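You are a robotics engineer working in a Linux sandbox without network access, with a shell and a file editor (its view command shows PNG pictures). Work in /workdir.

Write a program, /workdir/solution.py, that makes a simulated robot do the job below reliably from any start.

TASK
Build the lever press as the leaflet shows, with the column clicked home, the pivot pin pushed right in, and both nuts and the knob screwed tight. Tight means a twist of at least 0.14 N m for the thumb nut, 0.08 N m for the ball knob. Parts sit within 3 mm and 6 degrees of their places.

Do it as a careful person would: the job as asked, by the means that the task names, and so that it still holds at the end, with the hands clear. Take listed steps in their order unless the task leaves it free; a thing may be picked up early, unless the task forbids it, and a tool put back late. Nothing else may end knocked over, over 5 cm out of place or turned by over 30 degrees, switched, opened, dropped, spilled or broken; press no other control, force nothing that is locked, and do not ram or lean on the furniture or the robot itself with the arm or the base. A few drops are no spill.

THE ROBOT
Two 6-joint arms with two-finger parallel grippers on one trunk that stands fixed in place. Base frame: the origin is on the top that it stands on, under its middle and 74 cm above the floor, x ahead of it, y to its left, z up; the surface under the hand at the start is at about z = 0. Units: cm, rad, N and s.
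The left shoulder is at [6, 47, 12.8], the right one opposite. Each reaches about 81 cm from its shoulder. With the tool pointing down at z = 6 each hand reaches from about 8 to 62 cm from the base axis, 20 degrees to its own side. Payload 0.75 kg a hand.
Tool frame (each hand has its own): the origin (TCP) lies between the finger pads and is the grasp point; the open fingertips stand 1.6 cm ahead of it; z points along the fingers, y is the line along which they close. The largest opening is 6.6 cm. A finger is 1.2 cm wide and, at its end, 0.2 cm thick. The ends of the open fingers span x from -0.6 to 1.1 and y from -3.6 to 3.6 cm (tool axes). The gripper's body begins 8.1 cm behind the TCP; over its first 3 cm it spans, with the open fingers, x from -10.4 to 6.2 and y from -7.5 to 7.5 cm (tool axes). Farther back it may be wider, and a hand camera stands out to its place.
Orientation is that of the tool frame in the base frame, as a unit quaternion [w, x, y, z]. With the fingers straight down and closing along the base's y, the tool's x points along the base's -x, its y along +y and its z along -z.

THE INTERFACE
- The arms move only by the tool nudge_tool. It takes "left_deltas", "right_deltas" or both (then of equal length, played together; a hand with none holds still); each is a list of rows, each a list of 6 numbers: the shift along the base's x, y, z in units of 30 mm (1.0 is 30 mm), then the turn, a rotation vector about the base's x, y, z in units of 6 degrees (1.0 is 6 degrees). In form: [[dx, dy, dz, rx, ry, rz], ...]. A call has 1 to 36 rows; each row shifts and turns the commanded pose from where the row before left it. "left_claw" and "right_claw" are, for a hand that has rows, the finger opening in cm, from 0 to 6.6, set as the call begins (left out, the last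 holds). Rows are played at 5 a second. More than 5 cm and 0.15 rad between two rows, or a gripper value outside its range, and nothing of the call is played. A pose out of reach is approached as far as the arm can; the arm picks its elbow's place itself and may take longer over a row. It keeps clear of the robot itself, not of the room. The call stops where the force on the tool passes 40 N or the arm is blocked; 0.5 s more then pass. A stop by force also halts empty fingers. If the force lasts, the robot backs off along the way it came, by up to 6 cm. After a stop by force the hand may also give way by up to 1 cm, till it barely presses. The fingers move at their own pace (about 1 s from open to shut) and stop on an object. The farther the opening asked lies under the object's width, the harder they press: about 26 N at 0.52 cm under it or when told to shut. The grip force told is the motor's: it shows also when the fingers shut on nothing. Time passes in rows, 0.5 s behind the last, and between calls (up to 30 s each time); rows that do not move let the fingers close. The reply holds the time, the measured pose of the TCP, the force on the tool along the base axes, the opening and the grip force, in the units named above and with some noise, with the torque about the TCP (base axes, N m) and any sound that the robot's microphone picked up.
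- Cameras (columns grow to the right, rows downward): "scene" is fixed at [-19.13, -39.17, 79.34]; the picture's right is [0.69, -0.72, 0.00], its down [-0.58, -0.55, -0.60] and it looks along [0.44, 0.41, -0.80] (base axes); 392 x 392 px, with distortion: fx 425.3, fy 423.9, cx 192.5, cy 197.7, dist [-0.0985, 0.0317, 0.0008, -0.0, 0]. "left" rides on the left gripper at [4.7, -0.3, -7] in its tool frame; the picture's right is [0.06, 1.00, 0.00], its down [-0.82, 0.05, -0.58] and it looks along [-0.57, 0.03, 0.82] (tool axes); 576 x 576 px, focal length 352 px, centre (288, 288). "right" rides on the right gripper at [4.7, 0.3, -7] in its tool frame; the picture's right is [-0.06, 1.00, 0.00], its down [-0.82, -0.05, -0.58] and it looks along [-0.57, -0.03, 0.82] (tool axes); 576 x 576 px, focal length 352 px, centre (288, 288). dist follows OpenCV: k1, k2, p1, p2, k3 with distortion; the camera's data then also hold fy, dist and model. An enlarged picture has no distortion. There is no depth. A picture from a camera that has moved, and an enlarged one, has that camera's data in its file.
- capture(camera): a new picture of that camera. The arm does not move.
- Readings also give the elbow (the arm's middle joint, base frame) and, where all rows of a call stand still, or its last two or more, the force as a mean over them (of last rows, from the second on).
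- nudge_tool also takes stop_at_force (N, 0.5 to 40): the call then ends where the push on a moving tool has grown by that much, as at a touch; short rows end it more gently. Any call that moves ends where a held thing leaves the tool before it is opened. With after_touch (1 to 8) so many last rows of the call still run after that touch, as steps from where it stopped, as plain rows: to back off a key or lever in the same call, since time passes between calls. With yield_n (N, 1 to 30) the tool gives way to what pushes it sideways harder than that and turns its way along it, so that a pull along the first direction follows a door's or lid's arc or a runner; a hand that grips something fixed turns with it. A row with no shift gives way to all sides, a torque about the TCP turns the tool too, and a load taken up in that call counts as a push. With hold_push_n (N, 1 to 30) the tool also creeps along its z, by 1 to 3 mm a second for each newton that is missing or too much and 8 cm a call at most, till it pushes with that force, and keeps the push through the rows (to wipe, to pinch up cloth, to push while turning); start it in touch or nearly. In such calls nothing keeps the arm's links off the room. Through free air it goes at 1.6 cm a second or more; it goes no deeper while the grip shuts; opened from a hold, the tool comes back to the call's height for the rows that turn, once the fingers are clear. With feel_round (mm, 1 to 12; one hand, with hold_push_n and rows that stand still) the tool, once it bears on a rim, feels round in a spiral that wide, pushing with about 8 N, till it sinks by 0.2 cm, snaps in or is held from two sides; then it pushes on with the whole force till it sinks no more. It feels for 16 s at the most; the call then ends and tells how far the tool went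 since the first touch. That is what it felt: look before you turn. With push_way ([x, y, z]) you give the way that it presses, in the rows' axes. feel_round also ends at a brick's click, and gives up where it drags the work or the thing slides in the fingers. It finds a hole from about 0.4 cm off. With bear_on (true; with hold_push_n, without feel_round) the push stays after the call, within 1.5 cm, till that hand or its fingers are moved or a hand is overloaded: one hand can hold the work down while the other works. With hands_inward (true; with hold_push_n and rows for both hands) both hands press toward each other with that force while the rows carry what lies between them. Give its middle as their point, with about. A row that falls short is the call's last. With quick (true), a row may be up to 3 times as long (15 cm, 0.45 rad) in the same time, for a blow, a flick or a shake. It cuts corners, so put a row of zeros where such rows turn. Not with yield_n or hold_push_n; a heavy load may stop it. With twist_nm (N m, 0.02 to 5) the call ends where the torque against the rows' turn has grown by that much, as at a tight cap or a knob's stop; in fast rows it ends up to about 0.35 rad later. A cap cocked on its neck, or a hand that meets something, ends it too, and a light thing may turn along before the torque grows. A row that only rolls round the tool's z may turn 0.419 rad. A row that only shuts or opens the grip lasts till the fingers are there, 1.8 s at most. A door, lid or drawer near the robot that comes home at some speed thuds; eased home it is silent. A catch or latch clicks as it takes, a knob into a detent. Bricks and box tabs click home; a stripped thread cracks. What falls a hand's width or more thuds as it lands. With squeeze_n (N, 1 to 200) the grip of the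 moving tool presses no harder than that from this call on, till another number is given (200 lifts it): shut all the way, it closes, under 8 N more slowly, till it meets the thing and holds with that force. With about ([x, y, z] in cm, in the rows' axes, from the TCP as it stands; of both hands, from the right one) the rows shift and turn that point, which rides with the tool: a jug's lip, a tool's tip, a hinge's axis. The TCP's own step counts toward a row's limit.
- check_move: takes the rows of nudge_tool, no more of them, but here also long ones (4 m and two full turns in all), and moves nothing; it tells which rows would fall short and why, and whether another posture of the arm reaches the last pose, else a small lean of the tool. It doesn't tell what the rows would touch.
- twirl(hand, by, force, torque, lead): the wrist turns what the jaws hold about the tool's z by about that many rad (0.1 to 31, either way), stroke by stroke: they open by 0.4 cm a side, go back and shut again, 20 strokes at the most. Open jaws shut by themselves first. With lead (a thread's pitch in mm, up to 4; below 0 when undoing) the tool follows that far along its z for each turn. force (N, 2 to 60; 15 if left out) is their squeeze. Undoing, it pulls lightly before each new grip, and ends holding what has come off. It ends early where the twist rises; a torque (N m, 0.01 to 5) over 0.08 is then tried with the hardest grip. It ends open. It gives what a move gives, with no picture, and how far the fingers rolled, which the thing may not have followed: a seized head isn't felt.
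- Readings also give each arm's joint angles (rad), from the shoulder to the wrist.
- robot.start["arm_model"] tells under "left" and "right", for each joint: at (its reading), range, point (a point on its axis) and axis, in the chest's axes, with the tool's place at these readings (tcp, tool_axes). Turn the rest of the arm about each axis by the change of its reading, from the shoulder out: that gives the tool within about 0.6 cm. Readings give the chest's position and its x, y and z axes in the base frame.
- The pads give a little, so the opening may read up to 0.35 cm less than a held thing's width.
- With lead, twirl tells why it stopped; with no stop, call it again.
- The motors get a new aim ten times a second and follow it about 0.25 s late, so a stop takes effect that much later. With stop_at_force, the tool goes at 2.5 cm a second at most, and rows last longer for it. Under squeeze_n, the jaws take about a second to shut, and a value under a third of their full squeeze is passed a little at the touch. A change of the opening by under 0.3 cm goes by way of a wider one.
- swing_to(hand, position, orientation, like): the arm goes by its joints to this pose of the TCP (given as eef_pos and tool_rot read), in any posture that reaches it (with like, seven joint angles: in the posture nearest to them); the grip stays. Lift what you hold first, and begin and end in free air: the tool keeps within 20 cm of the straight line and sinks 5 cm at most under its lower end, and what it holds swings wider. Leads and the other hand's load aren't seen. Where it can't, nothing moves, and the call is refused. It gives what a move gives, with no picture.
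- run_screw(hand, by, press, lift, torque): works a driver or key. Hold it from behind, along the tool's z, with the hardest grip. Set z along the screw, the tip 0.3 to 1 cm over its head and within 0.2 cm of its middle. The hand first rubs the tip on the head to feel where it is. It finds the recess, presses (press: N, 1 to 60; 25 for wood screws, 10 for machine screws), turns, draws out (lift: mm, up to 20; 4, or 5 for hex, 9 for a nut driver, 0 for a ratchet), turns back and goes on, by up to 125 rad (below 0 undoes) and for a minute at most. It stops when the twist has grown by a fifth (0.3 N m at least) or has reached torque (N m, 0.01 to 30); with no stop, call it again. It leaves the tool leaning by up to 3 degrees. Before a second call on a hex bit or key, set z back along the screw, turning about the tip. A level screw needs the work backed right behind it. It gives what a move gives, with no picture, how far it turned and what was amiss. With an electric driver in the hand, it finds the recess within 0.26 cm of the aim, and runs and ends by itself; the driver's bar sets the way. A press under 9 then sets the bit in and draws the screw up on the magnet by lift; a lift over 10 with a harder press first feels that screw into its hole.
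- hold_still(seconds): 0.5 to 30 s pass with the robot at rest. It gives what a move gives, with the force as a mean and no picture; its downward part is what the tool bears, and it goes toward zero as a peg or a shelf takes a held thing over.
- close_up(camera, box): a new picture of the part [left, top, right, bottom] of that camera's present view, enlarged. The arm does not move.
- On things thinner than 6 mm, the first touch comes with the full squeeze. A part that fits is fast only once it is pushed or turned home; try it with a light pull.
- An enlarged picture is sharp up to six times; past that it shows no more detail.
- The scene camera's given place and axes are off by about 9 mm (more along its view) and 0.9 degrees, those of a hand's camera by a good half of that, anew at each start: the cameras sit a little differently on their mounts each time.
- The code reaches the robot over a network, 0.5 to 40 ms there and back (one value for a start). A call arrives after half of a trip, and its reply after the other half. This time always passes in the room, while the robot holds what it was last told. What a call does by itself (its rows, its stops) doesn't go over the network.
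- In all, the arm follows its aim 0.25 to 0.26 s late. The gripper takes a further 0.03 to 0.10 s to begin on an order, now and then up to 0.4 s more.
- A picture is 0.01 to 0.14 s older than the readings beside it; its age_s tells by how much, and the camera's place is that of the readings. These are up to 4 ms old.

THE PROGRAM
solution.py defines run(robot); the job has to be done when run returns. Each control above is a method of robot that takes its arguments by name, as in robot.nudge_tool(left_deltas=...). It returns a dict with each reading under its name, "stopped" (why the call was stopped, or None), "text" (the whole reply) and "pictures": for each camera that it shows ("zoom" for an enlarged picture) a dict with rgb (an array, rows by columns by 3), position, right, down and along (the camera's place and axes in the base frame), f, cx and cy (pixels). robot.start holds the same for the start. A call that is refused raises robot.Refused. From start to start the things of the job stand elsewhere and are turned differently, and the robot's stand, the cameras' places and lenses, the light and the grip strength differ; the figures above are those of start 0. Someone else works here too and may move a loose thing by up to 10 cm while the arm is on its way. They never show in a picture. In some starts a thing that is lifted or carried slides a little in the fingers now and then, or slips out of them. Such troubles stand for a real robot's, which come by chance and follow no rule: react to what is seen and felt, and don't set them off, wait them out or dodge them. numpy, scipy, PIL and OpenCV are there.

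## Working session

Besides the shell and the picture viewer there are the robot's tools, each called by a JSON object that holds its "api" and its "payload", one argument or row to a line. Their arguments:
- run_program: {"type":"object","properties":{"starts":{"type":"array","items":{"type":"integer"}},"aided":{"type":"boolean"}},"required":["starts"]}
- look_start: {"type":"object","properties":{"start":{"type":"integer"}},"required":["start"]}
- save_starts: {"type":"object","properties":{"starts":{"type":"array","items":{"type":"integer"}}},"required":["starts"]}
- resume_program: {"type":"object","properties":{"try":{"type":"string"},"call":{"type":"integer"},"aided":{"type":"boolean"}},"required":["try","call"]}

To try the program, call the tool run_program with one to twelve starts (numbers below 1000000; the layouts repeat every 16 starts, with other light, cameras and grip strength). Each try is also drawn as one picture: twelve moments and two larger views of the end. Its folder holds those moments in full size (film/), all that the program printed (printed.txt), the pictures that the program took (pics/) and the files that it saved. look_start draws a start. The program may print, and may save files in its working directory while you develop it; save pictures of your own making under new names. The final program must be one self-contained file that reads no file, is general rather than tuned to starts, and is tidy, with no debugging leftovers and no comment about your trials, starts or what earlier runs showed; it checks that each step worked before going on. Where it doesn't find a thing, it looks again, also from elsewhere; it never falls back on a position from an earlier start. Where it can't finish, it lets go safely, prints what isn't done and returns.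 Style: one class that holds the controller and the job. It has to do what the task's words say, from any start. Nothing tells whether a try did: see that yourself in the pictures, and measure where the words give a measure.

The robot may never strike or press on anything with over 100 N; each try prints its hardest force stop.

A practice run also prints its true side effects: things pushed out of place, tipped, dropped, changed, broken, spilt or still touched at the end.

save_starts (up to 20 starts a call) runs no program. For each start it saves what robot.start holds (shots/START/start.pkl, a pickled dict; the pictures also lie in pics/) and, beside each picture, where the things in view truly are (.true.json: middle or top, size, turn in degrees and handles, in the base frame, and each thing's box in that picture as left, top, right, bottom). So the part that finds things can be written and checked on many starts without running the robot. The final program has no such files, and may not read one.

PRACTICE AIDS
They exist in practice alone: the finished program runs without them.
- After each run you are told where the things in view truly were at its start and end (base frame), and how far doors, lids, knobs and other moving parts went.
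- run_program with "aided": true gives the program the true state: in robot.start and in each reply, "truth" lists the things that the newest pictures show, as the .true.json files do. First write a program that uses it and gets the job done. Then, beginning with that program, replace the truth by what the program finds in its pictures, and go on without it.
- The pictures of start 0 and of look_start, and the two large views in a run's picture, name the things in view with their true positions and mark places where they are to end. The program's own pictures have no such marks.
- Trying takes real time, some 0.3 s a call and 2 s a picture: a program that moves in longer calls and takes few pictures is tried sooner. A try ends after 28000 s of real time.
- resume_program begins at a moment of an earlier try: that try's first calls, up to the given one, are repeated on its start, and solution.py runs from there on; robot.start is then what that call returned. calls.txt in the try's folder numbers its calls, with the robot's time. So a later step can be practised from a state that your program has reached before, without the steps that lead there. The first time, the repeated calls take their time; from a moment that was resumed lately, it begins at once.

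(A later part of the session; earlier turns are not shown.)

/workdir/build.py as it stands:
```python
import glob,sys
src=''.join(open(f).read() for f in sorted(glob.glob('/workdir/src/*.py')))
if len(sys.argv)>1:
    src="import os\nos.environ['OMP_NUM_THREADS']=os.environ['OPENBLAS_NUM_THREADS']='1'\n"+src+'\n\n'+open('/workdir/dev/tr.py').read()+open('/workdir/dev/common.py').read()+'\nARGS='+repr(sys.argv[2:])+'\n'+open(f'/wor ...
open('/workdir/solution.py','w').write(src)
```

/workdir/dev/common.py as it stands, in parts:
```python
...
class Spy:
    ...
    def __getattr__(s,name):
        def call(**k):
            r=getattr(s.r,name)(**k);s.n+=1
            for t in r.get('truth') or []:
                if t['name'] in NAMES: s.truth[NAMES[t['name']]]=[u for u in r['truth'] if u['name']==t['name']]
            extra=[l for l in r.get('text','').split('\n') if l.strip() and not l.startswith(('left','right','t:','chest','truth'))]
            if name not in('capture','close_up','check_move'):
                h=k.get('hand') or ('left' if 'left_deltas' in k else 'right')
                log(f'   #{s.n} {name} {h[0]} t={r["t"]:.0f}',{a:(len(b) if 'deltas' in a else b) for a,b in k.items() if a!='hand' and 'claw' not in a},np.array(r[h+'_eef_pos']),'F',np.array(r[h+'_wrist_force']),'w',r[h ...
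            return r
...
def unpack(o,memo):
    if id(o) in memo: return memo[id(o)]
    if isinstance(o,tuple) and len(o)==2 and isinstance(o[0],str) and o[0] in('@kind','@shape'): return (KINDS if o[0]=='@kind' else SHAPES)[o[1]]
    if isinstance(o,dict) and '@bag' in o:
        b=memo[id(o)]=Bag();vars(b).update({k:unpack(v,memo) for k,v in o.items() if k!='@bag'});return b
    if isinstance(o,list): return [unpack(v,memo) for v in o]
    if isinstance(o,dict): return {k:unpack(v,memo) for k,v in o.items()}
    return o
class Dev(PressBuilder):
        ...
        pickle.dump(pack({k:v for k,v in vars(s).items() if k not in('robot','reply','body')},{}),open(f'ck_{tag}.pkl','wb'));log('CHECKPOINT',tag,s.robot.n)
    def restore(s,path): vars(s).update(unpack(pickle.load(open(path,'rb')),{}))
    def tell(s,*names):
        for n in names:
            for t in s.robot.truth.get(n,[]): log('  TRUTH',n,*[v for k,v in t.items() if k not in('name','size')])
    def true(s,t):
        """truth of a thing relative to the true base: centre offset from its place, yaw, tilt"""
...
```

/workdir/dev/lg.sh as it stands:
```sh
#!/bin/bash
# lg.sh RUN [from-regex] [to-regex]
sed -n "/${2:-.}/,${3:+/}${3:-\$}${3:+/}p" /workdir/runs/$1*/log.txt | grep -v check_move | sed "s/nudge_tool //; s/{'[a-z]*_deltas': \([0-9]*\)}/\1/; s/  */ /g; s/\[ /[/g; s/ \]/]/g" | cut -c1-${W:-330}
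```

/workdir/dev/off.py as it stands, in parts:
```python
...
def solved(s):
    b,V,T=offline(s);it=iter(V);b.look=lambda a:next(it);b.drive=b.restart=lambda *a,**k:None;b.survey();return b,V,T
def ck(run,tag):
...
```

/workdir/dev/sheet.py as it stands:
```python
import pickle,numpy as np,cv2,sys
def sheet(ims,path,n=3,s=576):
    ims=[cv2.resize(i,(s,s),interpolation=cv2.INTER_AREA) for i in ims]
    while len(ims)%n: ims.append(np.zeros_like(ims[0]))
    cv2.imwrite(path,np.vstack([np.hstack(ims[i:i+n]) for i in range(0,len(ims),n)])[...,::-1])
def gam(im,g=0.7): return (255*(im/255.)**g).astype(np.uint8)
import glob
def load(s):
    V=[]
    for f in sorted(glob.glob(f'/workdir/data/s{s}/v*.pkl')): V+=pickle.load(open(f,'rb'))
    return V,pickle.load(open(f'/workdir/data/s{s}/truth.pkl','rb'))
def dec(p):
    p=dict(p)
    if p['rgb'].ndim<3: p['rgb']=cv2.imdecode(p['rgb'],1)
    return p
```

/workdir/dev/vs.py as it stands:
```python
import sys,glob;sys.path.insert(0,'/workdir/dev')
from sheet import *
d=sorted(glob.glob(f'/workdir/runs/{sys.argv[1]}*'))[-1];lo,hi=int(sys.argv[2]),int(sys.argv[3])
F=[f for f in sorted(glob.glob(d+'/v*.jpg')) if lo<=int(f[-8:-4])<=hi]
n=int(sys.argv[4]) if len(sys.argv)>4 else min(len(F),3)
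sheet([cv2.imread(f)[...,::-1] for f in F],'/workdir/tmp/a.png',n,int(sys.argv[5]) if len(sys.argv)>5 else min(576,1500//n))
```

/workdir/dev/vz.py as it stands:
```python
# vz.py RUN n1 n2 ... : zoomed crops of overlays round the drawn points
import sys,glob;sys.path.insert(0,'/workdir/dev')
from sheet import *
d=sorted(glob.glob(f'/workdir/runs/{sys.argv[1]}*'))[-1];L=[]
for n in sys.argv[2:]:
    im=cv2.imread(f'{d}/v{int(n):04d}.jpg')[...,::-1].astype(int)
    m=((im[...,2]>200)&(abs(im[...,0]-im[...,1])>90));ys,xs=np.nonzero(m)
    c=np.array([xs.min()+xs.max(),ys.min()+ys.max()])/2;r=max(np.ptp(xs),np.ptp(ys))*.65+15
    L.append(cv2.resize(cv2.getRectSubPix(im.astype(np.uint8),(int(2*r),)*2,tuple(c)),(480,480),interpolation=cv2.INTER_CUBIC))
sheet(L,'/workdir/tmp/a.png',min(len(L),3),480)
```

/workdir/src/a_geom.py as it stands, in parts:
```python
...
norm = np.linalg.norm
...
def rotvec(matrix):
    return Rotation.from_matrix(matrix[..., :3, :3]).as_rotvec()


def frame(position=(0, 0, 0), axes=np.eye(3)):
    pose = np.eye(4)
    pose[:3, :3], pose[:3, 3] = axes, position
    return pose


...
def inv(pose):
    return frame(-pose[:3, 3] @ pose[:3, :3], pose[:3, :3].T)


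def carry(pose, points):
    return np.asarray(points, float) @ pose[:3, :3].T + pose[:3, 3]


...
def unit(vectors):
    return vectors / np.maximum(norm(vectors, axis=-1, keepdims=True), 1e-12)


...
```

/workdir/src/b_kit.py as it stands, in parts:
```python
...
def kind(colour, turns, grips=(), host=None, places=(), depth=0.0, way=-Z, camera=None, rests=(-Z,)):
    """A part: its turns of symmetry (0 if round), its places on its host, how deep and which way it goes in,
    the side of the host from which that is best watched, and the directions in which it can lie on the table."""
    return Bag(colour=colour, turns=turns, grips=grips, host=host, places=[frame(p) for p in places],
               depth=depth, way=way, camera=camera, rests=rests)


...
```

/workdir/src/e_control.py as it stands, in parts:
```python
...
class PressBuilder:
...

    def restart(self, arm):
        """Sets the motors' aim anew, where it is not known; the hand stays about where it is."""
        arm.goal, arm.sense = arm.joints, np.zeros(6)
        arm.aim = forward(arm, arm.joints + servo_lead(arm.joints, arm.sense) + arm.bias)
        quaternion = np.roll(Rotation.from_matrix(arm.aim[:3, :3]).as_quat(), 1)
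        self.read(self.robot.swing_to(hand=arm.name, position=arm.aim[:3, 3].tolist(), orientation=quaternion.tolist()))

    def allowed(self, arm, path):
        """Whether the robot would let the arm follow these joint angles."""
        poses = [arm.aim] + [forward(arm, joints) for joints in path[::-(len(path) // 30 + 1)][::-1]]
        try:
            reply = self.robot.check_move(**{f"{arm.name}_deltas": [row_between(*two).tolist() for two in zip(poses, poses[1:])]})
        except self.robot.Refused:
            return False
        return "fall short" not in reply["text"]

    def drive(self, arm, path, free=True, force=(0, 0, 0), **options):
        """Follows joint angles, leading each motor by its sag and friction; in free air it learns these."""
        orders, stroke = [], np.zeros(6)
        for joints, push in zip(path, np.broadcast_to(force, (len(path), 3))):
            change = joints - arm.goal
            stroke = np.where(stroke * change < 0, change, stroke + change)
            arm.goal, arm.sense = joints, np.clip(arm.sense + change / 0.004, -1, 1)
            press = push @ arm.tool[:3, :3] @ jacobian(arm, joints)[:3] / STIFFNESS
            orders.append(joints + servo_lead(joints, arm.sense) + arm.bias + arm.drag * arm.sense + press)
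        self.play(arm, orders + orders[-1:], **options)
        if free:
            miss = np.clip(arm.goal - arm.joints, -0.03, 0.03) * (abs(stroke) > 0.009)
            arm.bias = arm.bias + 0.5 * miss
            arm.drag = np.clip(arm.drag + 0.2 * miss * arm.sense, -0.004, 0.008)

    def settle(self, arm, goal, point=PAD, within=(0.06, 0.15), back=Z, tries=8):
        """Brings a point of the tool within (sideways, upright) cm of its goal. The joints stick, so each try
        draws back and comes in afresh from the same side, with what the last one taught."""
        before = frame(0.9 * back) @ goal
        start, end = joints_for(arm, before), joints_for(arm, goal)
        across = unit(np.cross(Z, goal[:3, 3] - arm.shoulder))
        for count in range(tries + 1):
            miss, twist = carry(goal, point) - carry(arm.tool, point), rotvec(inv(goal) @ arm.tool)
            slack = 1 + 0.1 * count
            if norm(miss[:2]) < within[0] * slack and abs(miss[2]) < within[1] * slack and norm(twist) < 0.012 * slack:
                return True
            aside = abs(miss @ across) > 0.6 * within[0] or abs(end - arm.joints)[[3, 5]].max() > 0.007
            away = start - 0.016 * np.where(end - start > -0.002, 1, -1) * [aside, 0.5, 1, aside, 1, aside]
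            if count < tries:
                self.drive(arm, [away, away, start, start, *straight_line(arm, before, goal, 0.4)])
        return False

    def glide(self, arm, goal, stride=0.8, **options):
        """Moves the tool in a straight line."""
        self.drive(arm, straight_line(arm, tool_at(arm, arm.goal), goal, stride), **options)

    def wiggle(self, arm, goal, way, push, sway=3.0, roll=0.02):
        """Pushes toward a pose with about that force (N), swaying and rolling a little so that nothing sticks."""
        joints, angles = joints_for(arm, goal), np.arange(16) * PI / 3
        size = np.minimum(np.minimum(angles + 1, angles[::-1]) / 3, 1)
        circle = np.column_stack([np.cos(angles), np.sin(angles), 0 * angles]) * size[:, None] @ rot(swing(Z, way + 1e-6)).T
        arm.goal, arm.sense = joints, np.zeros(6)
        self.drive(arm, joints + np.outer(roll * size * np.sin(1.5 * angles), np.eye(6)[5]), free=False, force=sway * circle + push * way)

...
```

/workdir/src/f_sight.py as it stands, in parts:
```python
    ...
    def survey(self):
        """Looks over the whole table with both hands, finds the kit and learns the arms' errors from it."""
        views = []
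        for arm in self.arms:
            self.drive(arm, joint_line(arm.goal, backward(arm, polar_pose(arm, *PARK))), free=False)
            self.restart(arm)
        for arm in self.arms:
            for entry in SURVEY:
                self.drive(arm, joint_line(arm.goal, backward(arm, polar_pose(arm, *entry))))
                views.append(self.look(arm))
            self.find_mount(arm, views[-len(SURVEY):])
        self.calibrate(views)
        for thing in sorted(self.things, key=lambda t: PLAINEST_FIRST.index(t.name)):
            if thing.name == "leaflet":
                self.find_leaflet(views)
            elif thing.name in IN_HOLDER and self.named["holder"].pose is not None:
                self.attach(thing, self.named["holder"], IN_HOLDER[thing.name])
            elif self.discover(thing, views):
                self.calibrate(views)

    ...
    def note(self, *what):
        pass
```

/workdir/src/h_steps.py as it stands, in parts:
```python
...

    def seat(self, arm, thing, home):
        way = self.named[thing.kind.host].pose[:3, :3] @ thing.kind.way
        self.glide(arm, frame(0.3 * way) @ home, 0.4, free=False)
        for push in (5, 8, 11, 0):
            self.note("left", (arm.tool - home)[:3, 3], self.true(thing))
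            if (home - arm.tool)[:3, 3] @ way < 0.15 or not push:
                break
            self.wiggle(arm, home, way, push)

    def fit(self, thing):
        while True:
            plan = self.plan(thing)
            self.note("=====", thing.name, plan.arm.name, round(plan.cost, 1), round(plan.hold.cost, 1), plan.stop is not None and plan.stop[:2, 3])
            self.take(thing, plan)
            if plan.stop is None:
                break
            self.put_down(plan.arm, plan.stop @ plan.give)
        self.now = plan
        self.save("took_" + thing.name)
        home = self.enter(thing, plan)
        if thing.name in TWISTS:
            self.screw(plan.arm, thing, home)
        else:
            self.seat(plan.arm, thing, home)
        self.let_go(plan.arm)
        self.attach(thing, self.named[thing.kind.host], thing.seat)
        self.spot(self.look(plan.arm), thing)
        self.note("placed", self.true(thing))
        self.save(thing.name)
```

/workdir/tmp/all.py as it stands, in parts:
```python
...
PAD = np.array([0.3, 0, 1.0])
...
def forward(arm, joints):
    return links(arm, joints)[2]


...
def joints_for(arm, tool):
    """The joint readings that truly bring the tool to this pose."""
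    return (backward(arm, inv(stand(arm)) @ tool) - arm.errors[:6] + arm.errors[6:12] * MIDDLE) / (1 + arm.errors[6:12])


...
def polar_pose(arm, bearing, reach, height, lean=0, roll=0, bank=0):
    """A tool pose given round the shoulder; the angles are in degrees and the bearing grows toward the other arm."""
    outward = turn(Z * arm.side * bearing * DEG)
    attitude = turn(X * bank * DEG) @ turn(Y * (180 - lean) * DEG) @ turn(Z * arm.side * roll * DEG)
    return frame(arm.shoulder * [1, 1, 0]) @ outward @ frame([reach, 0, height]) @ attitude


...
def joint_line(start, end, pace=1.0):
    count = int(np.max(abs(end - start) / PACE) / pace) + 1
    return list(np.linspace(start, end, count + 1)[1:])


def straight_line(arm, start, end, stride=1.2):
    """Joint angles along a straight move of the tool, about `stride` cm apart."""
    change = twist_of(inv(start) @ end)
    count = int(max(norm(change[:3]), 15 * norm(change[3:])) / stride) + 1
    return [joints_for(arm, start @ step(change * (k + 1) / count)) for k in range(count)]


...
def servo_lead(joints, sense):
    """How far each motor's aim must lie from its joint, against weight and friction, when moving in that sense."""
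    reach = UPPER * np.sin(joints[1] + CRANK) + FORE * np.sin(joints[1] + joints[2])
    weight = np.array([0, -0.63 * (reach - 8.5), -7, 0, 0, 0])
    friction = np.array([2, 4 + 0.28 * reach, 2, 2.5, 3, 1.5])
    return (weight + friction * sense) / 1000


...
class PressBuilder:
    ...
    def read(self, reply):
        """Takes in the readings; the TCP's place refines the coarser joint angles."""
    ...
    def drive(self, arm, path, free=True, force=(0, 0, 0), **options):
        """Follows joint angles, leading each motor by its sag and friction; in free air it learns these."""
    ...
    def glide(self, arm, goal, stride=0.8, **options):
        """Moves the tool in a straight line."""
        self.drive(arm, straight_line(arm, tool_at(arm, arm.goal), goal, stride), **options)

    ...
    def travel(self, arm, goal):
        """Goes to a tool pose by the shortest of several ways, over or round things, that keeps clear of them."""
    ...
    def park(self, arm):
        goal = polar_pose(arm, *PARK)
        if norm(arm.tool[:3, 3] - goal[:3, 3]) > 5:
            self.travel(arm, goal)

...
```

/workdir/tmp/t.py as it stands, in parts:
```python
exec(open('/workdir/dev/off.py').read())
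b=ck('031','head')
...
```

```bash
cd /workdir && dev/lg.sh 034 "fit#489 head" "CHECKPOINT spring" | cut -c1-150;  dev/lg.sh 034 "fit#531 head" | cut -c1-400; python3 dev/vz.py 034 489 503 531
```

```text
 fit#489 head 0.77 len 21 [-0.04 0.01 0.12] [0.26 0.96 -0.09]
 #490 r t=797 8 [20.42 -7.44 16.68] F [1.6 1.2 7.3] w 1.86 33 
 #491 r t=799 8 [20.42 -7.4 16.58] F [0.7 2.3 7.7] w 1.86 33 
 #492 r t=801 9 [20.38 -7.45 16.78] F [0.8 1.8 5.8] w 1.86 33 
 #493 r t=804 8 [20.4 -7.36 16.64] F [1.1 2.4 7.4] w 1.86 33 
 #494 r t=806 9 [20.45 -7.29 16.59] F [1.2 1.5 6.6] w 1.86 33 
 #495 r t=808 9 [20.26 -7.45 16.7] F [0.9 2.9 5.7] w 1.86 33 
 #496 r t=810 8 [20.47 -7.36 16.66] F [0.7 1.3 6.8] w 1.86 33 
 #497 r t=812 8 [20.27 -7.3 16.7] F [1.2 1.5 7.3] w 1.86 33 
 settled [-0.27 0.13 0.88]
 #498 r t=814 6 [20.26 -7.37 15.52] F [0.6 1.7 6.1] w 1.86 34 
 entered [-0.29 0.06 -0.3] TRUE [-0.1 0.29 -0.4] yaw -100 tilt 1 z [13.1, 15.4] base [24.1, -1.8] 53 0
 #499 r t=815 2 [20.25 -7.35 15.42] F [0.9 0.3 5.9] w 1.86 33 
 left [-0.29 0.09 -0.4] TRUE [-0.02 0.35 -0.6] yaw -100 tilt 1 z [13.0, 15.3] base [24.1, -1.8] 53 0
 #500 r t=816 2 [20.25 -7.35 15.41] F [3. 9.5 1.8] w 1.86 34 
 #501 r t=818 4 [20.24 -7.35 15.42] F [-0.9 -2.3 -1.3] w 3.25 0 
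 #502 r t=821 9 [20.18 -7.36 20.19] F [1.2 0.7 -8.7] w 3.25 0 
 fit#503 spring 0.60 len 14 [-0. 0.29 -0.23] [0.21 -0.03 0.11]
 placed TRUE [-0.02 0.35 -0.8] yaw -99 tilt 1 z [12.8, 15.1] base [24.1, -1.8] 53 0
CHECKPOINT spring 503
 fit#531 head 0.69 len 31 [-0. -0.02 0.18] [0.05 0.67 0.06]
 #532 r t=857 8 [20.47 -7.26 26.19] F [9. 21.8 9.] w 2.05 33 
 #533 r t=859 8 [20.48 -7.37 26.4] F [8.6 22.1 10.] w 2.05 33 
 #534 r t=861 8 [20.37 -7.27 26.24] F [9.2 22. 9.7] w 2.06 33 
 #535 r t=864 8 [20.37 -7.33 26.41] F [9.2 21.6 10.8] w 2.06 33 
 #536 r t=866 8 [20.5 -7.31 26.4] F [8.4 19.7 8.6] w 2.06 33 
 settled [-0.01 -0.01 9.02]
 #537 r t=868 6 [20.41 -7.22 25.17] F [8.6 21.9 9.1] w 2.06 33 
 entered [-0.14 0.08 7.79] TRUE [0.18 0.25 8.] yaw 73 tilt 1 z [15.2, 24.8] base [24.1, -1.8] 53 0
 #538 r t=872 22 [20.58 -7.35 21.94] F [-3.1 -10. -9.5] w 2.06 32 stops so far: 1, the hardest at 40 N | stopped in row 19 (right hand): the force on the tool passed its limit at 40 N (the readings are from after the stop)
```

View /workdir/tmp/a.png

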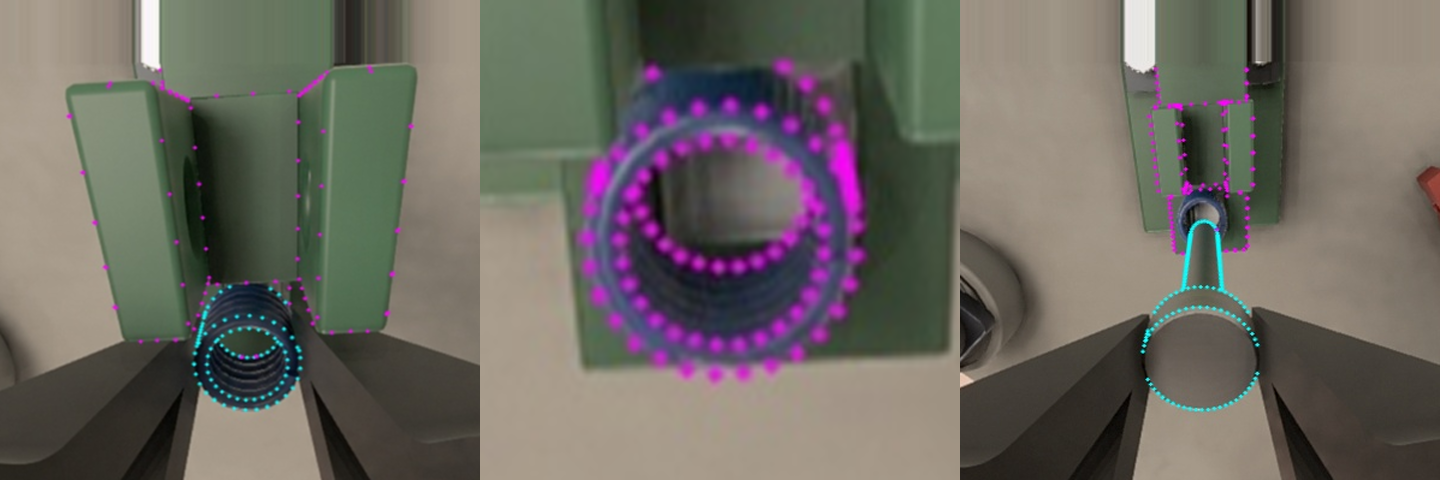

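View /workdir/runs/034_start7/film.png

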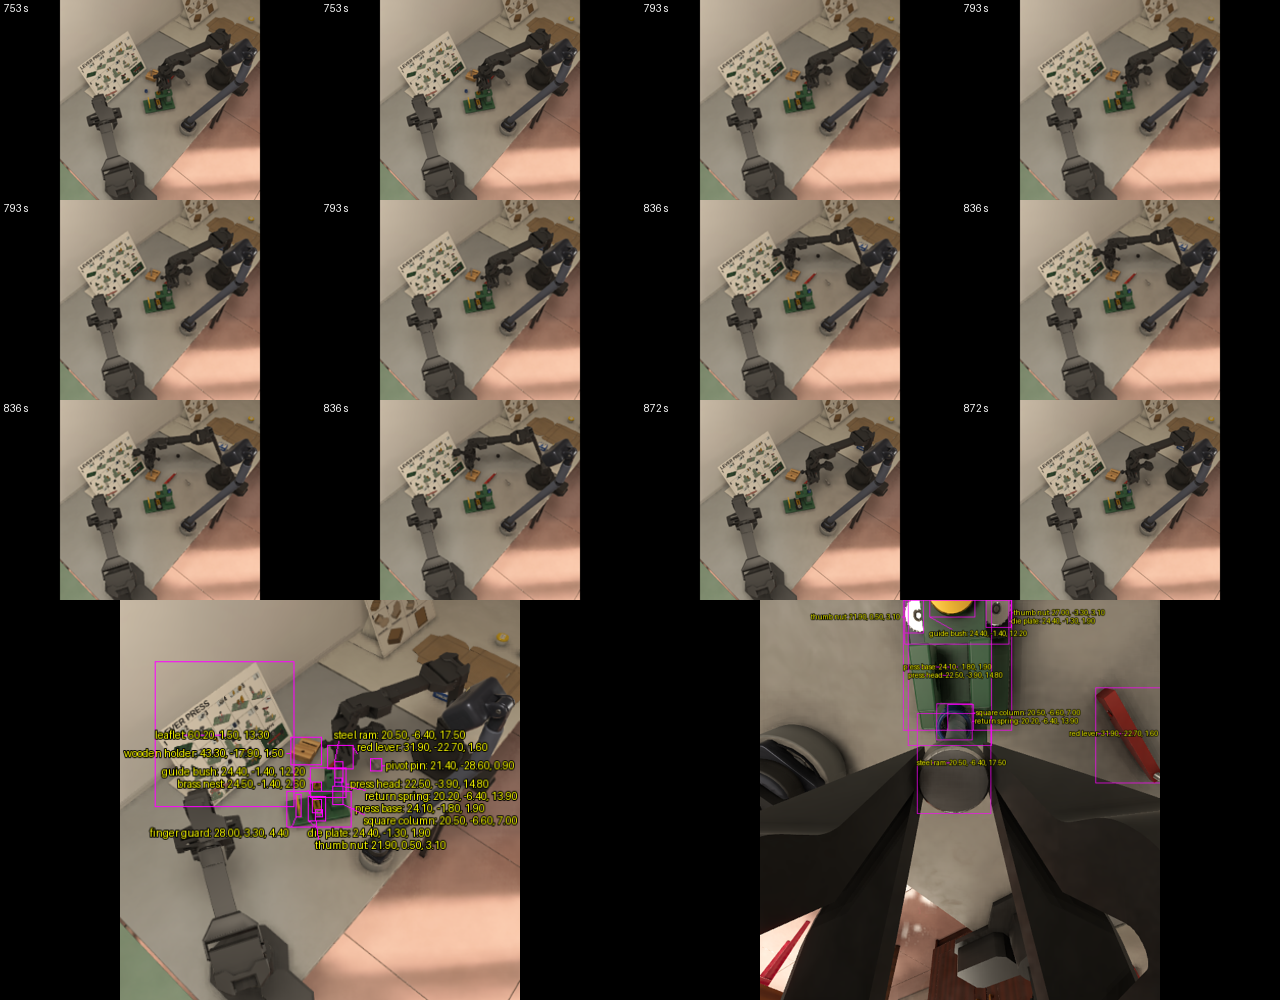

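```bash
cd /workdir && python3 - <<'E'
p='dev/common.py';s=open(p).read()
s=s.replace("""    def restore(s,path): vars(s).update(unpack(pickle.load(open(path,'rb')),{}))
""","""    def restore(s,path):
        seats=[t.seat for t in s.things];vars(s).update(unpack(pickle.load(open(path,'rb')),{}))
        for t,q in zip(s.things,seats): t.seat=q
""")
open(p,'w').write(s)
E
cat > dev/t2.py <<'E'
def run(robot):
    b=Dev(robot,'026','survey');rng=np.random.default_rng(1);D=[]
    for a in b.arms:
        for k in range(5):
            goal=polar_pose(a,rng.uniform(55,75),rng.uniform(42,51),rng.uniform(15,19),rng.choice([0,8,16]),rng.uniform(-120,120))
            bias,drag=a.bias.copy(),a.drag.copy()
            for var in 'BCDE':
                a.bias,a.drag=bias.copy(),drag.copy()
                b.travel(a,frame([.3,-.3,2])@goal);b.glide(a,frame(.3*Z)@goal,.5)
                before=frame(.9*Z)@goal;start,end=joints_for(a,before),joints_for(a,goal)
                for n in range(6):
                    if var=='B':
                        away=start-0.016*np.where(end-start>-0.002,1,-1)*[1,.5,1,1,1,1]
                        b.drive(a,[away,away,start,start,*straight_line(a,before,goal,.4)])
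                    elif var=='E':
                        away=start-np.where(end-start>-0.002,1,-1)*[.03,.008,.016,.04,.03,.12]
                        b.drive(a,[away,away,start,start,start,end,end])
                    elif var=='C':
                        a.goal,a.sense=end,np.zeros(6);o=end+np.eye(6)[5]*.14
                        b.drive(a,[end,o,2*end-o,o,2*end-o,end,end],free=False);a.bias=a.bias+.6*(end-a.joints)
                    else:
                        away=start-0.016*np.where(end-start>-0.002,1,-1)*[1,.5,1,1,1,1]
                        b.drive(a,[away],free=False)
                        a.goal,a.sense=end,np.sign(end-away);a.aim=forward(a,end+servo_lead(end,a.sense)+a.bias+a.drag*a.sense)
                        b.read(b.robot.swing_to(hand=a.name,position=a.aim[:3,3].tolist(),orientation=np.roll(Rotation.from_matrix(a.aim[:3,:3]).as_quat(),1).tolist()));a.bias=a.bias+.7*(end-a.joints)
                    r=unit((goal[:3,3]-a.shoulder)*[1,1,0]);m=carry(a.tool,PAD)-carry(goal,PAD)
                    D.append((var,a.name,k,n,np.array([m@r,m@np.cross(Z,r),m[2]])*10,(a.joints-end)*1000,a.bias*1000))
        b.park(a)
    pickle.dump(D,open('D.pkl','wb'))
E
python3 build.py t2
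```

```text
(no output)
```

{"api": "resume_program", "payload": {
  "try": "026_start7",
  "call": 48
}}

```text
start 7: the program ran to its end; ended at 776 s after 424 calls; force stops 0; side effects: none; picture: runs/035_start7/film.png
truly, at the start (base frame, cm): press base middle [24.2, -1.9, 1.9], turned 52.0 degrees; die plate middle [39.5, 14.0, 0.5], turned -87.0 degrees; brass nest middle [40.4, 41.8, 1.2], turned 10.0 degrees; press head middle [15.2, 19.1, 4.4], turned -93.0 degrees; guide bush middle [51.7, -27.4, 1.9], turned 160.0 degrees; return spring middle [37.4, -4.2, 1.1], turned 124.0 degrees; steel ram middle [42.6, -15.5, 5.2], turned -74.0 degrees; finger guard middle [44.1, -20.5, 3.4], turned -74.0 degrees; red lever middle [31.9, -22.7, 1.6], turned -88.0 degrees; pivot pin middle [21.4, -28.6, 0.9], turned -114.0 degrees; thumb nut middle [24.5, 26.5, 0.7], turned 48.0 degrees; thumb nut middle [13.2, 31.8, 0.7], turned -160.0 degrees; square column middle [43.3, 27.5, 5.6], turned -95.0 degrees; ball knob middle [41.7, -44.3, 1.4], turned 52.0 degrees; wooden holder middle [43.3, -18.0, 1.5], turned -74.0 degrees; leaflet middle [60.2, 1.5, 13.3], turned -88.0 degrees
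truly, at the end (base frame, cm): press base middle [24.2, -1.9, 1.9], turned 52.0 degrees; die plate middle [39.5, 14.0, 0.5], turned -87.0 degrees; brass nest middle [40.4, 41.8, 1.2], turned 10.0 degrees; press head middle [15.2, 19.1, 4.4], turned -93.0 degrees; guide bush middle [51.7, -27.4, 1.9], turned 160.0 degrees; return spring middle [37.4, -4.2, 1.1], turned 124.0 degrees; steel ram middle [42.6, -15.5, 5.2], turned -74.0 degrees; finger guard middle [44.1, -20.5, 3.4], turned -74.0 degrees; red lever middle [31.9, -22.7, 1.6], turned -88.0 degrees; pivot pin middle [21.4, -28.6, 0.9], turned -114.0 degrees; thumb nut middle [24.5, 26.5, 0.7], turned 48.0 degrees; thumb nut middle [13.2, 31.8, 0.7], turned -160.0 degrees; square column middle [43.3, 27.5, 5.6], turned -95.0 degrees; ball knob middle [41.7, -44.3, 1.4], turned 52.0 degrees; wooden holder middle [43.3, -18.0, 1.5], turned -74.0 degrees
```

```bash
cd /workdir && cat > dev/st.py <<'E'
import pickle,numpy as np,sys,glob
np.set_printoptions(precision=1,suppress=True,linewidth=200)
D=pickle.load(open(glob.glob(f'runs/{sys.argv[1]}*/D.pkl')[0],'rb'))
for v in sorted({d[0] for d in D}):
    print(v,*[np.sqrt(np.mean([d[4]**2 for d in D if d[0]==v and d[3]==n],0)) for n in range(6)],'joints',np.sqrt(np.mean([d[5]**2 for d in D if d[0]==v and d[3]>1],0)),'ok %.2f'%np.mean([np.hypot(*d[4][:2])<.5 and abs(d[4][2])<1.7 for d in D if d[0]==v and d[3]>1]))
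for d in D:
    if d[0] in sys.argv[2] and d[1]=='right' and d[2]==1: print(*d)
E
python3 dev/st.py 035 BD
```

```text
B [0.7 1.4 0.8] [0.7 0.9 1.1] [0.7 1.  0.7] [0.3 1.1 0.9] [0.5 1.3 0.9] [0.5 1.1 0.8] joints [2.6 2.7 4.8 2.4 4.3 4. ] ok 0.12
C [1.  0.9 1.7] [0.3 0.4 1.5] [0.3 0.5 1.3] [0.4 0.3 1.2] [0.5 0.4 0.9] [0.4 0.3 0.7] joints [0.8 2.5 1.3 0.8 1.8 3.4] ok 0.45
D [0.3 1.1 1.8] [0.3 0.4 0.5] [0.3 0.3 0.3] [0.3 0.3 0.2] [0.3 0.5 0.3] [0.3 0.2 0.3] joints [1.1 2.6 4.2 2.  4.4 4.2] ok 0.65
E [0.9 1.5 1.4] [0.6 1.3 0.8] [0.7 1.1 1. ] [0.9 1.4 0.6] [0.9 1.5 0.7] [0.8 1.2 0.9] joints [3.2 3.8 6.4 2.5 5.  3.3] ok 0.15
B right 1 0 [-0.5  0.2 -0.6] [ 1.   0.2  1.6 -1.   0.5 -1.3] [-0.1 -2.4  3.2 -1.5 -2.7  0.2]
B right 1 1 [-0.  -0.1  0.7] [ 1.2 -4.   3.6 -2.9 -4.9 -1.3] [-0.1 -0.4  1.5 -1.5 -0.3  0.8]
B right 1 2 [-0.2 -1.1 -0.5] [-1.5 -3.1  6.1 -2.3 -6.7 -6.3] [-0.1  1.1 -1.6 -1.5  3.1  4. ]
B right 1 3 [-0.   0.6  0.9] [ 2.7  2.  -6.  -3.1  7.2  5.7] [-0.1  0.1  1.4 -1.5 -0.6  1.1]
B right 1 4 [-0.1  1.4  1.3] [ 4.4 -1.8 -1.5 -2.8  1.5  7.7] [-0.1  1.   2.1 -1.5 -1.3 -2.8]
B right 1 5 [-0.5 -0.3 -0.1] [-0.3  0.5 -0.6 -0.7  3.3 -8.3] [-0.1  0.8  2.4 -1.5 -2.9  1.3]
D right 1 0 [ 0.  -0.4  2.7] [ 0.6 -4.7 -2.  -3.2  1.1  2.7] [-0.1 -1.1  1.5  0.7 -2.3 -0.8]
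D right 1 1 [-0.1  0.   0.4] [ 0.3 -0.8 -0.1 -0.4  0.3  0.7] [-0.3 -0.5  1.6  1.  -2.5 -1.4]
D right 1 2 [-0.1 -0.7  0.5] [-1.2 -4.1  4.5 -1.  -5.6 -1.3] [ 0.5  2.4 -1.6  1.7  1.4 -0.5]
D right 1 3 [ 0.  -0.  -0.1] [ 0.5  3.  -4.3 -1.2  5.5 -1.3] [ 0.1  0.2  1.4  2.5 -2.5  0.4]
D right 1 4 [-0.2  0.1 -0.4] [ 1.5  1.3 -0.5 -2.8  1.9 -1.3] [-0.9 -0.7  1.7  4.5 -3.8  1.3]
D right 1 5 [ 0.  -0.1 -0.1] [-1.5 -0.1  0.5  2.7 -0.7  2.7] [ 0.1 -0.6  1.4  2.6 -3.4 -0.7]
```

```bash
cd /workdir && python3 - <<'E'
p='src/e_control.py';s=open(p).read()
s=s.replace('''        orders, stroke = [], np.zeros(6)
''','''        orders, stroke = [], np.ptp([arm.goal, *path], axis=0)
''')
s=s.replace('''            change = joints - arm.goal
            stroke = np.where(stroke * change < 0, change, stroke + change)
            arm.goal, arm.sense = joints, np.clip(arm.sense + change / 0.004, -1, 1)
''','''            arm.goal, arm.sense = joints, np.clip(arm.sense + (joints - arm.goal) / 0.004, -1, 1)
''')
s=s.replace("(abs(stroke) > 0.009)","(stroke > 0.009)")
open(p,'w').write(s)
p='dev/t2.py';s=open(p).read()
s=s.replace("'BCDE'","'BEF'").replace("""                    elif var=='C':""","""                    elif var=='F':
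                        away=start-0.016*np.where(end-start>-0.002,1,-1)*[1,.5,1,1,1,1];o=np.eye(6)[5]*.14
                        b.drive(a,[away,away,start,start,(start+end)/2,end+o,end,end])
                    elif var=='C':""")
open(p,'w').write(s)
E
python3 build.py t2
```

```text
(no output)
```

{"api": "resume_program", "payload": {
  "try": "026_start7",
  "call": 48
}}

```text
start 7: the program ran to its end; ended at 641 s after 274 calls; force stops 0; side effects: none; picture: runs/036_start7/film.png
truly, at the start (base frame, cm): press base middle [24.2, -1.9, 1.9], turned 52.0 degrees; die plate middle [39.5, 14.0, 0.5], turned -87.0 degrees; brass nest middle [40.4, 41.8, 1.2], turned 10.0 degrees; press head middle [15.2, 19.1, 4.4], turned -93.0 degrees; guide bush middle [51.7, -27.4, 1.9], turned 160.0 degrees; return spring middle [37.4, -4.2, 1.1], turned 124.0 degrees; steel ram middle [42.6, -15.5, 5.2], turned -74.0 degrees; finger guard middle [44.1, -20.5, 3.4], turned -74.0 degrees; red lever middle [31.9, -22.7, 1.6], turned -88.0 degrees; pivot pin middle [21.4, -28.6, 0.9], turned -114.0 degrees; thumb nut middle [24.5, 26.5, 0.7], turned 48.0 degrees; thumb nut middle [13.2, 31.8, 0.7], turned -160.0 degrees; square column middle [43.3, 27.5, 5.6], turned -95.0 degrees; ball knob middle [41.7, -44.3, 1.4], turned 52.0 degrees; wooden holder middle [43.3, -18.0, 1.5], turned -74.0 degrees; leaflet middle [60.2, 1.5, 13.3], turned -88.0 degrees
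truly, at the end (base frame, cm): press base middle [24.2, -1.9, 1.9], turned 52.0 degrees; die plate middle [39.5, 14.0, 0.5], turned -87.0 degrees; brass nest middle [40.4, 41.8, 1.2], turned 10.0 degrees; press head middle [15.2, 19.1, 4.4], turned -93.0 degrees; guide bush middle [51.7, -27.4, 1.9], turned 160.0 degrees; return spring middle [37.4, -4.2, 1.1], turned 124.0 degrees; steel ram middle [42.6, -15.5, 5.2], turned -74.0 degrees; finger guard middle [44.1, -20.5, 3.4], turned -74.0 degrees; red lever middle [31.9, -22.7, 1.6], turned -88.0 degrees; pivot pin middle [21.4, -28.6, 0.9], turned -114.0 degrees; thumb nut middle [24.5, 26.5, 0.7], turned 48.0 degrees; thumb nut middle [13.2, 31.8, 0.7], turned -160.0 degrees; square column middle [43.3, 27.5, 5.6], turned -95.0 degrees; ball knob middle [41.7, -44.3, 1.4], turned 52.0 degrees; wooden holder middle [43.3, -18.0, 1.5], turned -74.0 degrees
```

```bash
cd /workdir; python3 dev/st.py 036 B
```

```text
B [0.5 1.2 1.5] [0.5 0.8 1.2] [0.9 0.6 0.8] [0.6 0.9 0.8] [0.9 0.8 0.8] [0.6 0.8 0.8] joints [1.9 3.8 5.3 3.  4.1 5.3] ok 0.23
E [1.2 1.9 1.3] [0.8 0.8 1.2] [1.2 1.  1.8] [0.5 0.9 0.9] [0.8 1.  0.9] [0.9 1.  1.5] joints [2.4 3.6 6.2 2.6 4.5 3.9] ok 0.10
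F [0.6 1.6 1.8] [0.5 0.5 1.1] [0.6 0.7 0.8] [0.6 0.8 0.7] [0.7 1.  1.1] [0.6 0.8 0.7] joints [1.7 3.  4.4 1.6 3.5 3.1] ok 0.17
B right 1 0 [-0.6  0.6  1.4] [ 1.8 -1.8 -2.3 -0.6  4.9 -1.3] [-0.5 -0.8 -3.1 -1.7  2.1  4.5]
B right 1 1 [ 0.1 -0.9  0.7] [ 0.1 -3.8  3.3 -4.5 -5.2  5.7] [-0.6  1.1 -4.8  0.5  4.7  1.6]
B right 1 2 [-0.4  0.2  1. ] [-0.6  0.4 -4.1  2.2  6.9 -3.3] [-0.3  0.9 -2.7 -0.6  1.3  3.3]
B right 1 3 [ 0.9  0.2 -0.4] [ 1.7  5.9 -7.2 -2.7  5.4  3.7] [-1.1 -2.   0.9  0.8 -1.4  1.4]
B right 1 4 [ 0.2  1.3 -0.1] [ 3.   0.1  0.1 -0.  -1.   5.7] [-2.6 -2.1  0.8  0.8 -0.9 -1.5]
B right 1 5 [-0.6 -0.9 -0.7] [ -1.8  -7.   12.7  -0.5 -13.3   0.7] [-1.7  1.4 -5.5  1.   5.7 -1.9]
```

```bash
cd /workdir
python3 - <<'E'
p='src/e_control.py';s=open(p).read()
a=s.index('    def restart(');b=s.index('    def allowed(')
s=s[:a]+'''    def ease(self, arm, joints):
        """Goes the last bit by the joints, which lands more exactly than rows do and sets the motors' aim anew."""
        sense = np.clip((joints - arm.goal) / 0.004, -1, 1)
        aim = forward(arm, joints + servo_lead(joints, sense) + arm.bias + arm.drag * sense)
        quaternion = np.roll(Rotation.from_matrix(aim[:3, :3]).as_quat(), 1)
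        try:
            self.read(self.robot.swing_to(hand=arm.name, position=aim[:3, 3].tolist(), orientation=quaternion.tolist(),
                                          like=np.insert(joints, 2, 0).tolist()))
            arm.goal, arm.sense, arm.aim = joints, sense, aim
        except self.robot.Refused as why:
            self.note("refused", why)
            self.drive(arm, joint_line(arm.goal, joints, 0.2), free=False)

'''+s[b:]
a=s.index('        before = frame(0.9 * back) @ goal');b=s.index('    def glide(')
s=s[:a]+'''        start, end = joints_for(arm, frame(0.9 * back) @ goal), joints_for(arm, goal)
        away = start - np.where(end - start > -0.002, 0.016, -0.016) * [1, 0.5, 1, 1, 1, 1]
        for count in range(tries):
            miss, twist = carry(goal, point) - carry(arm.tool, point), rotvec(inv(goal) @ arm.tool)
            if max(norm(miss[:2]) / within[0], abs(miss[2]) / within[1], norm(twist) / 0.013) < 1 + 0.15 * count:
                return
            self.drive(arm, [start, away], free=False)
            self.ease(arm, end)
            arm.bias = arm.bias + (0.4 if count else 0.7) * np.clip(end - arm.joints, -0.015, 0.015)

'''+s[b:]
open(p,'w').write(s)
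p='src/f_sight.py';s=open(p).read()
s=s.replace("self.restart(arm)","self.ease(arm, arm.goal)")
open(p,'w').write(s)
p='dev/off.py';s=open(p).read()
s=s.replace("b.restart","b.ease")
open(p,'w').write(s)
p='dev/common.py';s=open(p).read()
s=s.replace("if a!='hand' and 'claw' not in a","if a not in('hand','position','orientation','like') and 'claw' not in a")
open(p,'w').write(s)
p='src/h_steps.py';s=open(p).read()
a=s.index('    def seat(');b=s.index('    def fit(')
s=s[:a]+'''    def seat(self, arm, thing, home):
        """Lets the load go home a stretch at a time, wiggling it on where it sticks. Gives how far it stays out."""
        way, pushes = self.named[thing.kind.host].pose[:3, :3] @ thing.kind.way, [5, 8, 11]
        left = (home - arm.tool)[:3, 3] @ way
        while left > 0.12 and pushes:
            aim = left - 1.7 if left > 1.8 else -0.3
            self.glide(arm, frame(-aim * way) @ home, 0.4, free=False)
            left = (home - arm.tool)[:3, 3] @ way
            self.note("left", (arm.tool - home)[:3, 3], self.true(thing))
            if left > max(aim + 0.45, 0.12):
                self.wiggle(arm, frame(-max(left - 0.4, 0) * way) @ home, way, pushes.pop(0))
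                left = (home - arm.tool)[:3, 3] @ way
                self.note("wiggled", (arm.tool - home)[:3, 3], self.true(thing))
            elif aim < 0:
                break
        return left

'''+s[b:]
open(p,'w').write(s)
E
python3 build.py t1 032:bush 9 10 11 12 13
```

```text
(no output)
```

{"api": "resume_program", "payload": {
  "try": "032_start7",
  "call": 458,
  "aided": true
}}

```text
start 7: the program crashed; ended at 890 s after 97 calls; force stops 0; side effects: pr lever is still touched; picture: runs/037_start7/film.png
truly, at the start (base frame, cm): press base middle [24.2, -1.9, 1.9], turned 52.0 degrees; die plate middle [39.5, 14.0, 0.5], turned -87.0 degrees; brass nest middle [40.4, 41.8, 1.2], turned 10.0 degrees; press head middle [15.2, 19.1, 4.4], turned -93.0 degrees; guide bush middle [51.7, -27.4, 1.9], turned 160.0 degrees; return spring middle [37.4, -4.2, 1.1], turned 124.0 degrees; steel ram middle [42.6, -15.5, 5.2], turned -74.0 degrees; finger guard middle [44.1, -20.5, 3.4], turned -74.0 degrees; red lever middle [31.9, -22.7, 1.6], turned -88.0 degrees; pivot pin middle [21.4, -28.6, 0.9], turned -114.0 degrees; thumb nut middle [24.5, 26.5, 0.7], turned 48.0 degrees; thumb nut middle [13.2, 31.8, 0.7], turned -160.0 degrees; square column middle [43.3, 27.5, 5.6], turned -95.0 degrees; ball knob middle [41.7, -44.3, 1.4], turned 52.0 degrees; wooden holder middle [43.3, -18.0, 1.5], turned -74.0 degrees; leaflet middle [60.2, 1.5, 13.3], turned -88.0 degrees
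truly, at the end (base frame, cm): press base middle [24.1, -1.8, 1.9], turned 53.0 degrees; die plate middle [24.4, -1.3, 1.9], turned -127.0 degrees; brass nest middle [24.5, -1.4, 2.6], turned -127.0 degrees; press head middle [22.5, -3.9, 14.8], turned 53.0 degrees; guide bush middle [24.4, -1.3, 12.2], turned 140.0 degrees; return spring middle [24.4, -1.3, 14.6], turned -45.0 degrees; steel ram middle [24.4, -1.3, 11.9], turned -157.0 degrees; finger guard middle [28.0, 3.3, 4.4], turned -128.0 degrees; red lever middle [25.3, -1.4, 21.0], turned 49.0 degrees; pivot pin middle [21.4, -28.6, 0.9], turned -114.0 degrees; thumb nut middle [21.9, 0.5, 3.1], turned 157.0 degrees; square column middle [20.5, -6.6, 7.0], turned 53.0 degrees; wooden holder middle [43.3, -17.9, 1.5], turned -74.0 degrees; leaflet middle [60.2, 1.5, 13.3], turned -88.0 degrees
Traceback (most recent call last):
  File "solution.py", line 1410, in run
    for k in ARGS[1:]: b.fit(b.things[int(k)])
                       ~~~~~^^^^^^^^^^^^^^^^^^
  File "solution.py", line 1306, in fit
    home = self.enter(thing, plan)
  File "solution.py", line 1225, in enter
    home = self.sight(thing, plan)
  File "solution.py", line 1215, in sight
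    raise Setback(f"the {host.name} is not where it was")
<run_path>.Setback: the head is not where it was
```

```bash
cd /workdir; dev/lg.sh 037 | grep -v "^ #.* [0-9]* $" | cut -c1-200
```

```text
 ===== spring right 2.6 0.0 False
 fit#464 spring 0.72 len 16 [-0.06 -0.27 0.] [-0.22 0.16 -0.37]
 fit#466 spring 0.73 len 16 [-0.01 0. 0.03] [0.04 0.01 -3.13]
 fit#469 spring 0.67 len 16 [-0.01 -0.02 0.06] [0.37 -0.15 -1.82]
 fit#472 spring held 0.74 len 15 [0.01 0. 0.08] [-2.06 0.04 -0.01]
CHECKPOINT took_spring 472
 fit#478 spring held 0.65 len 15 [0. 0.03 0.02] [1.18 -0.14 -0.02]
 fit#478 head 0.77 len 33 [-0.08 -0.02 0.03] [0.02 0.56 0.04]
 fit#480 spring held 0.69 len 15 [-0. 0.01 -0.05] [0.79 -0.06 0.02]
 fit#480 head 0.73 len 35 [-0.02 -0. 0.05] [0.04 0.53 -0.14]
 settled [-0.01 0.01 0.89]
 entered [-0.06 0.1 0.57] TRUE [0.02 0.14 0.4] yaw -100 tilt 1 z [13.9, 16.2] base [24.1, -1.8] 53 0
 entered [0.01 0.02 0.18] TRUE [-0. 0. -0.] yaw -100 tilt 1 z [13.5, 15.8] base [24.1, -1.8] 53 0
 entered [0.05 0.01 0.14] TRUE [-0. 0. -0.1] yaw -100 tilt 1 z [13.5, 15.7] base [24.1, -1.8] 53 0
 left [0.03 0.04 0.12] TRUE [-0. 0. -0.1] yaw -99 tilt 1 z [13.5, 15.7] base [24.1, -1.8] 53 0
 fit#492 spring 0.74 len 16 [0.01 -0.04 0.15] [0.12 0.51 0.74]
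 placed TRUE [-0. 0. -0.1] yaw -99 tilt 1 z [13.5, 15.7] base [24.1, -1.8] 53 0
CHECKPOINT spring 492
 ===== ram right 3.4 0.8 False
 fit#498 ram 0.78 len 10 [-0.15 0.07 -0.08] [-0.19 0.1 -0.08]
 fit#500 ram 0.73 len 11 [0.02 0.01 -0.11] [-0.21 0.09 0.]
 fit#503 ram 0.75 len 11 [-0.05 -0.04 -0.09] [-0.34 0.3 -0.13]
 fit#506 ram held 0.70 len 12 [0.12 0. -0.13] [0.25 -0.94 0.05]
CHECKPOINT took_ram 506
 fit#514 ram held 0.73 len 13 [-0.02 -0.01 0.05] [-0.25 0.38 -0.06]
 fit#514 head 0.68 len 17 [-0.09 0.08 0.02] [0.07 -0.05 -0.08]
 fit#516 ram held 0.68 len 13 [0. -0. -0.03] [0.02 -0.02 -0.03]
 fit#516 head 0.63 len 21 [0.02 0.05 0.01] [0.17 0.3 0.09]
 settled [0.05 -0.01 8.95]
 entered [-0.03 0.04 7.95] TRUE [0.02 0.14 8.] yaw 149 tilt 0 z [15.2, 24.8] base [24.1, -1.8] 53 0
 left [-0.11 -0.03 6.59] TRUE [0.02 0.14 6.7] yaw 149 tilt 0 z [13.9, 23.5] base [24.1, -1.8] 53 0
 left [-0.04 -0.03 5.23] TRUE [0.02 0.14 5.3] yaw 149 tilt 0 z [12.5, 22.1] base [24.1, -1.8] 53 0
 left [-0.05 -0.01 3.64] TRUE [0.02 0.14 3.7] yaw 149 tilt 0 z [10.9, 20.5] base [24.1, -1.8] 53 0
 left [-0.04 0. 2.22] TRUE [0.08 0.06 2.3] yaw 149 tilt 0 z [9.5, 19.1] base [24.1, -1.8] 53 0
 left [-0.02 -0. 0.8] TRUE [0.08 0.06 0.9] yaw 149 tilt 0 z [8.1, 17.7] base [24.1, -1.8] 53 0
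 left [-0.03 -0.03 0.03] TRUE [0.08 0.06 0.1] yaw 149 tilt 0 z [7.3, 16.9] base [24.1, -1.8] 53 0
 fit#533 ram 0.81 len 10 [0.14 -0.02 -0.1] [0.09 0.01 0.05]
 placed TRUE [0.08 0.06 -0.1] yaw 150 tilt 1 z [7.1, 16.7] base [24.1, -1.8] 53 0
CHECKPOINT ram 533
 ===== lever right 2.0 0.0 False
 fit#542 lever 0.77 len 26 [-0.7 0.04 -0.03] [0.03 0.85 -0.06]
 fit#544 lever 0.77 len 27 [0.79 0.03 -0.04] [0.12 -0.15 -0.15]
 fit#547 lever 0.75 len 24 [0.09 -0.02 -0.01] [-0. 0.46 -0.05]
 fit#550 lever held 0.80 len 24 [0.12 0.01 -0.09] [0.12 -0.19 -0.28]
CHECKPOINT took_lever 550
 fit#553 lever held 0.80 len 24 [-0.03 -0. 0.07] [-0.05 0.38 0.]
 fit#553 head 0.46 len 11 [0.06 -0.54 -0.12] [-1.11 0.01 -3.86]
 fit#555 lever held 0.79 len 24 [-0.01 0.01 0.03] [-0.13 0.15 -0.09]
 fit#555 head 0.36 len 24 [0.49 0.75 0.14] [0.12 -1.24 1.38]
```

```bash
cd /workdir && python3 dev/vs.py 037 542 560 3 500
```

```text
(no output)
```

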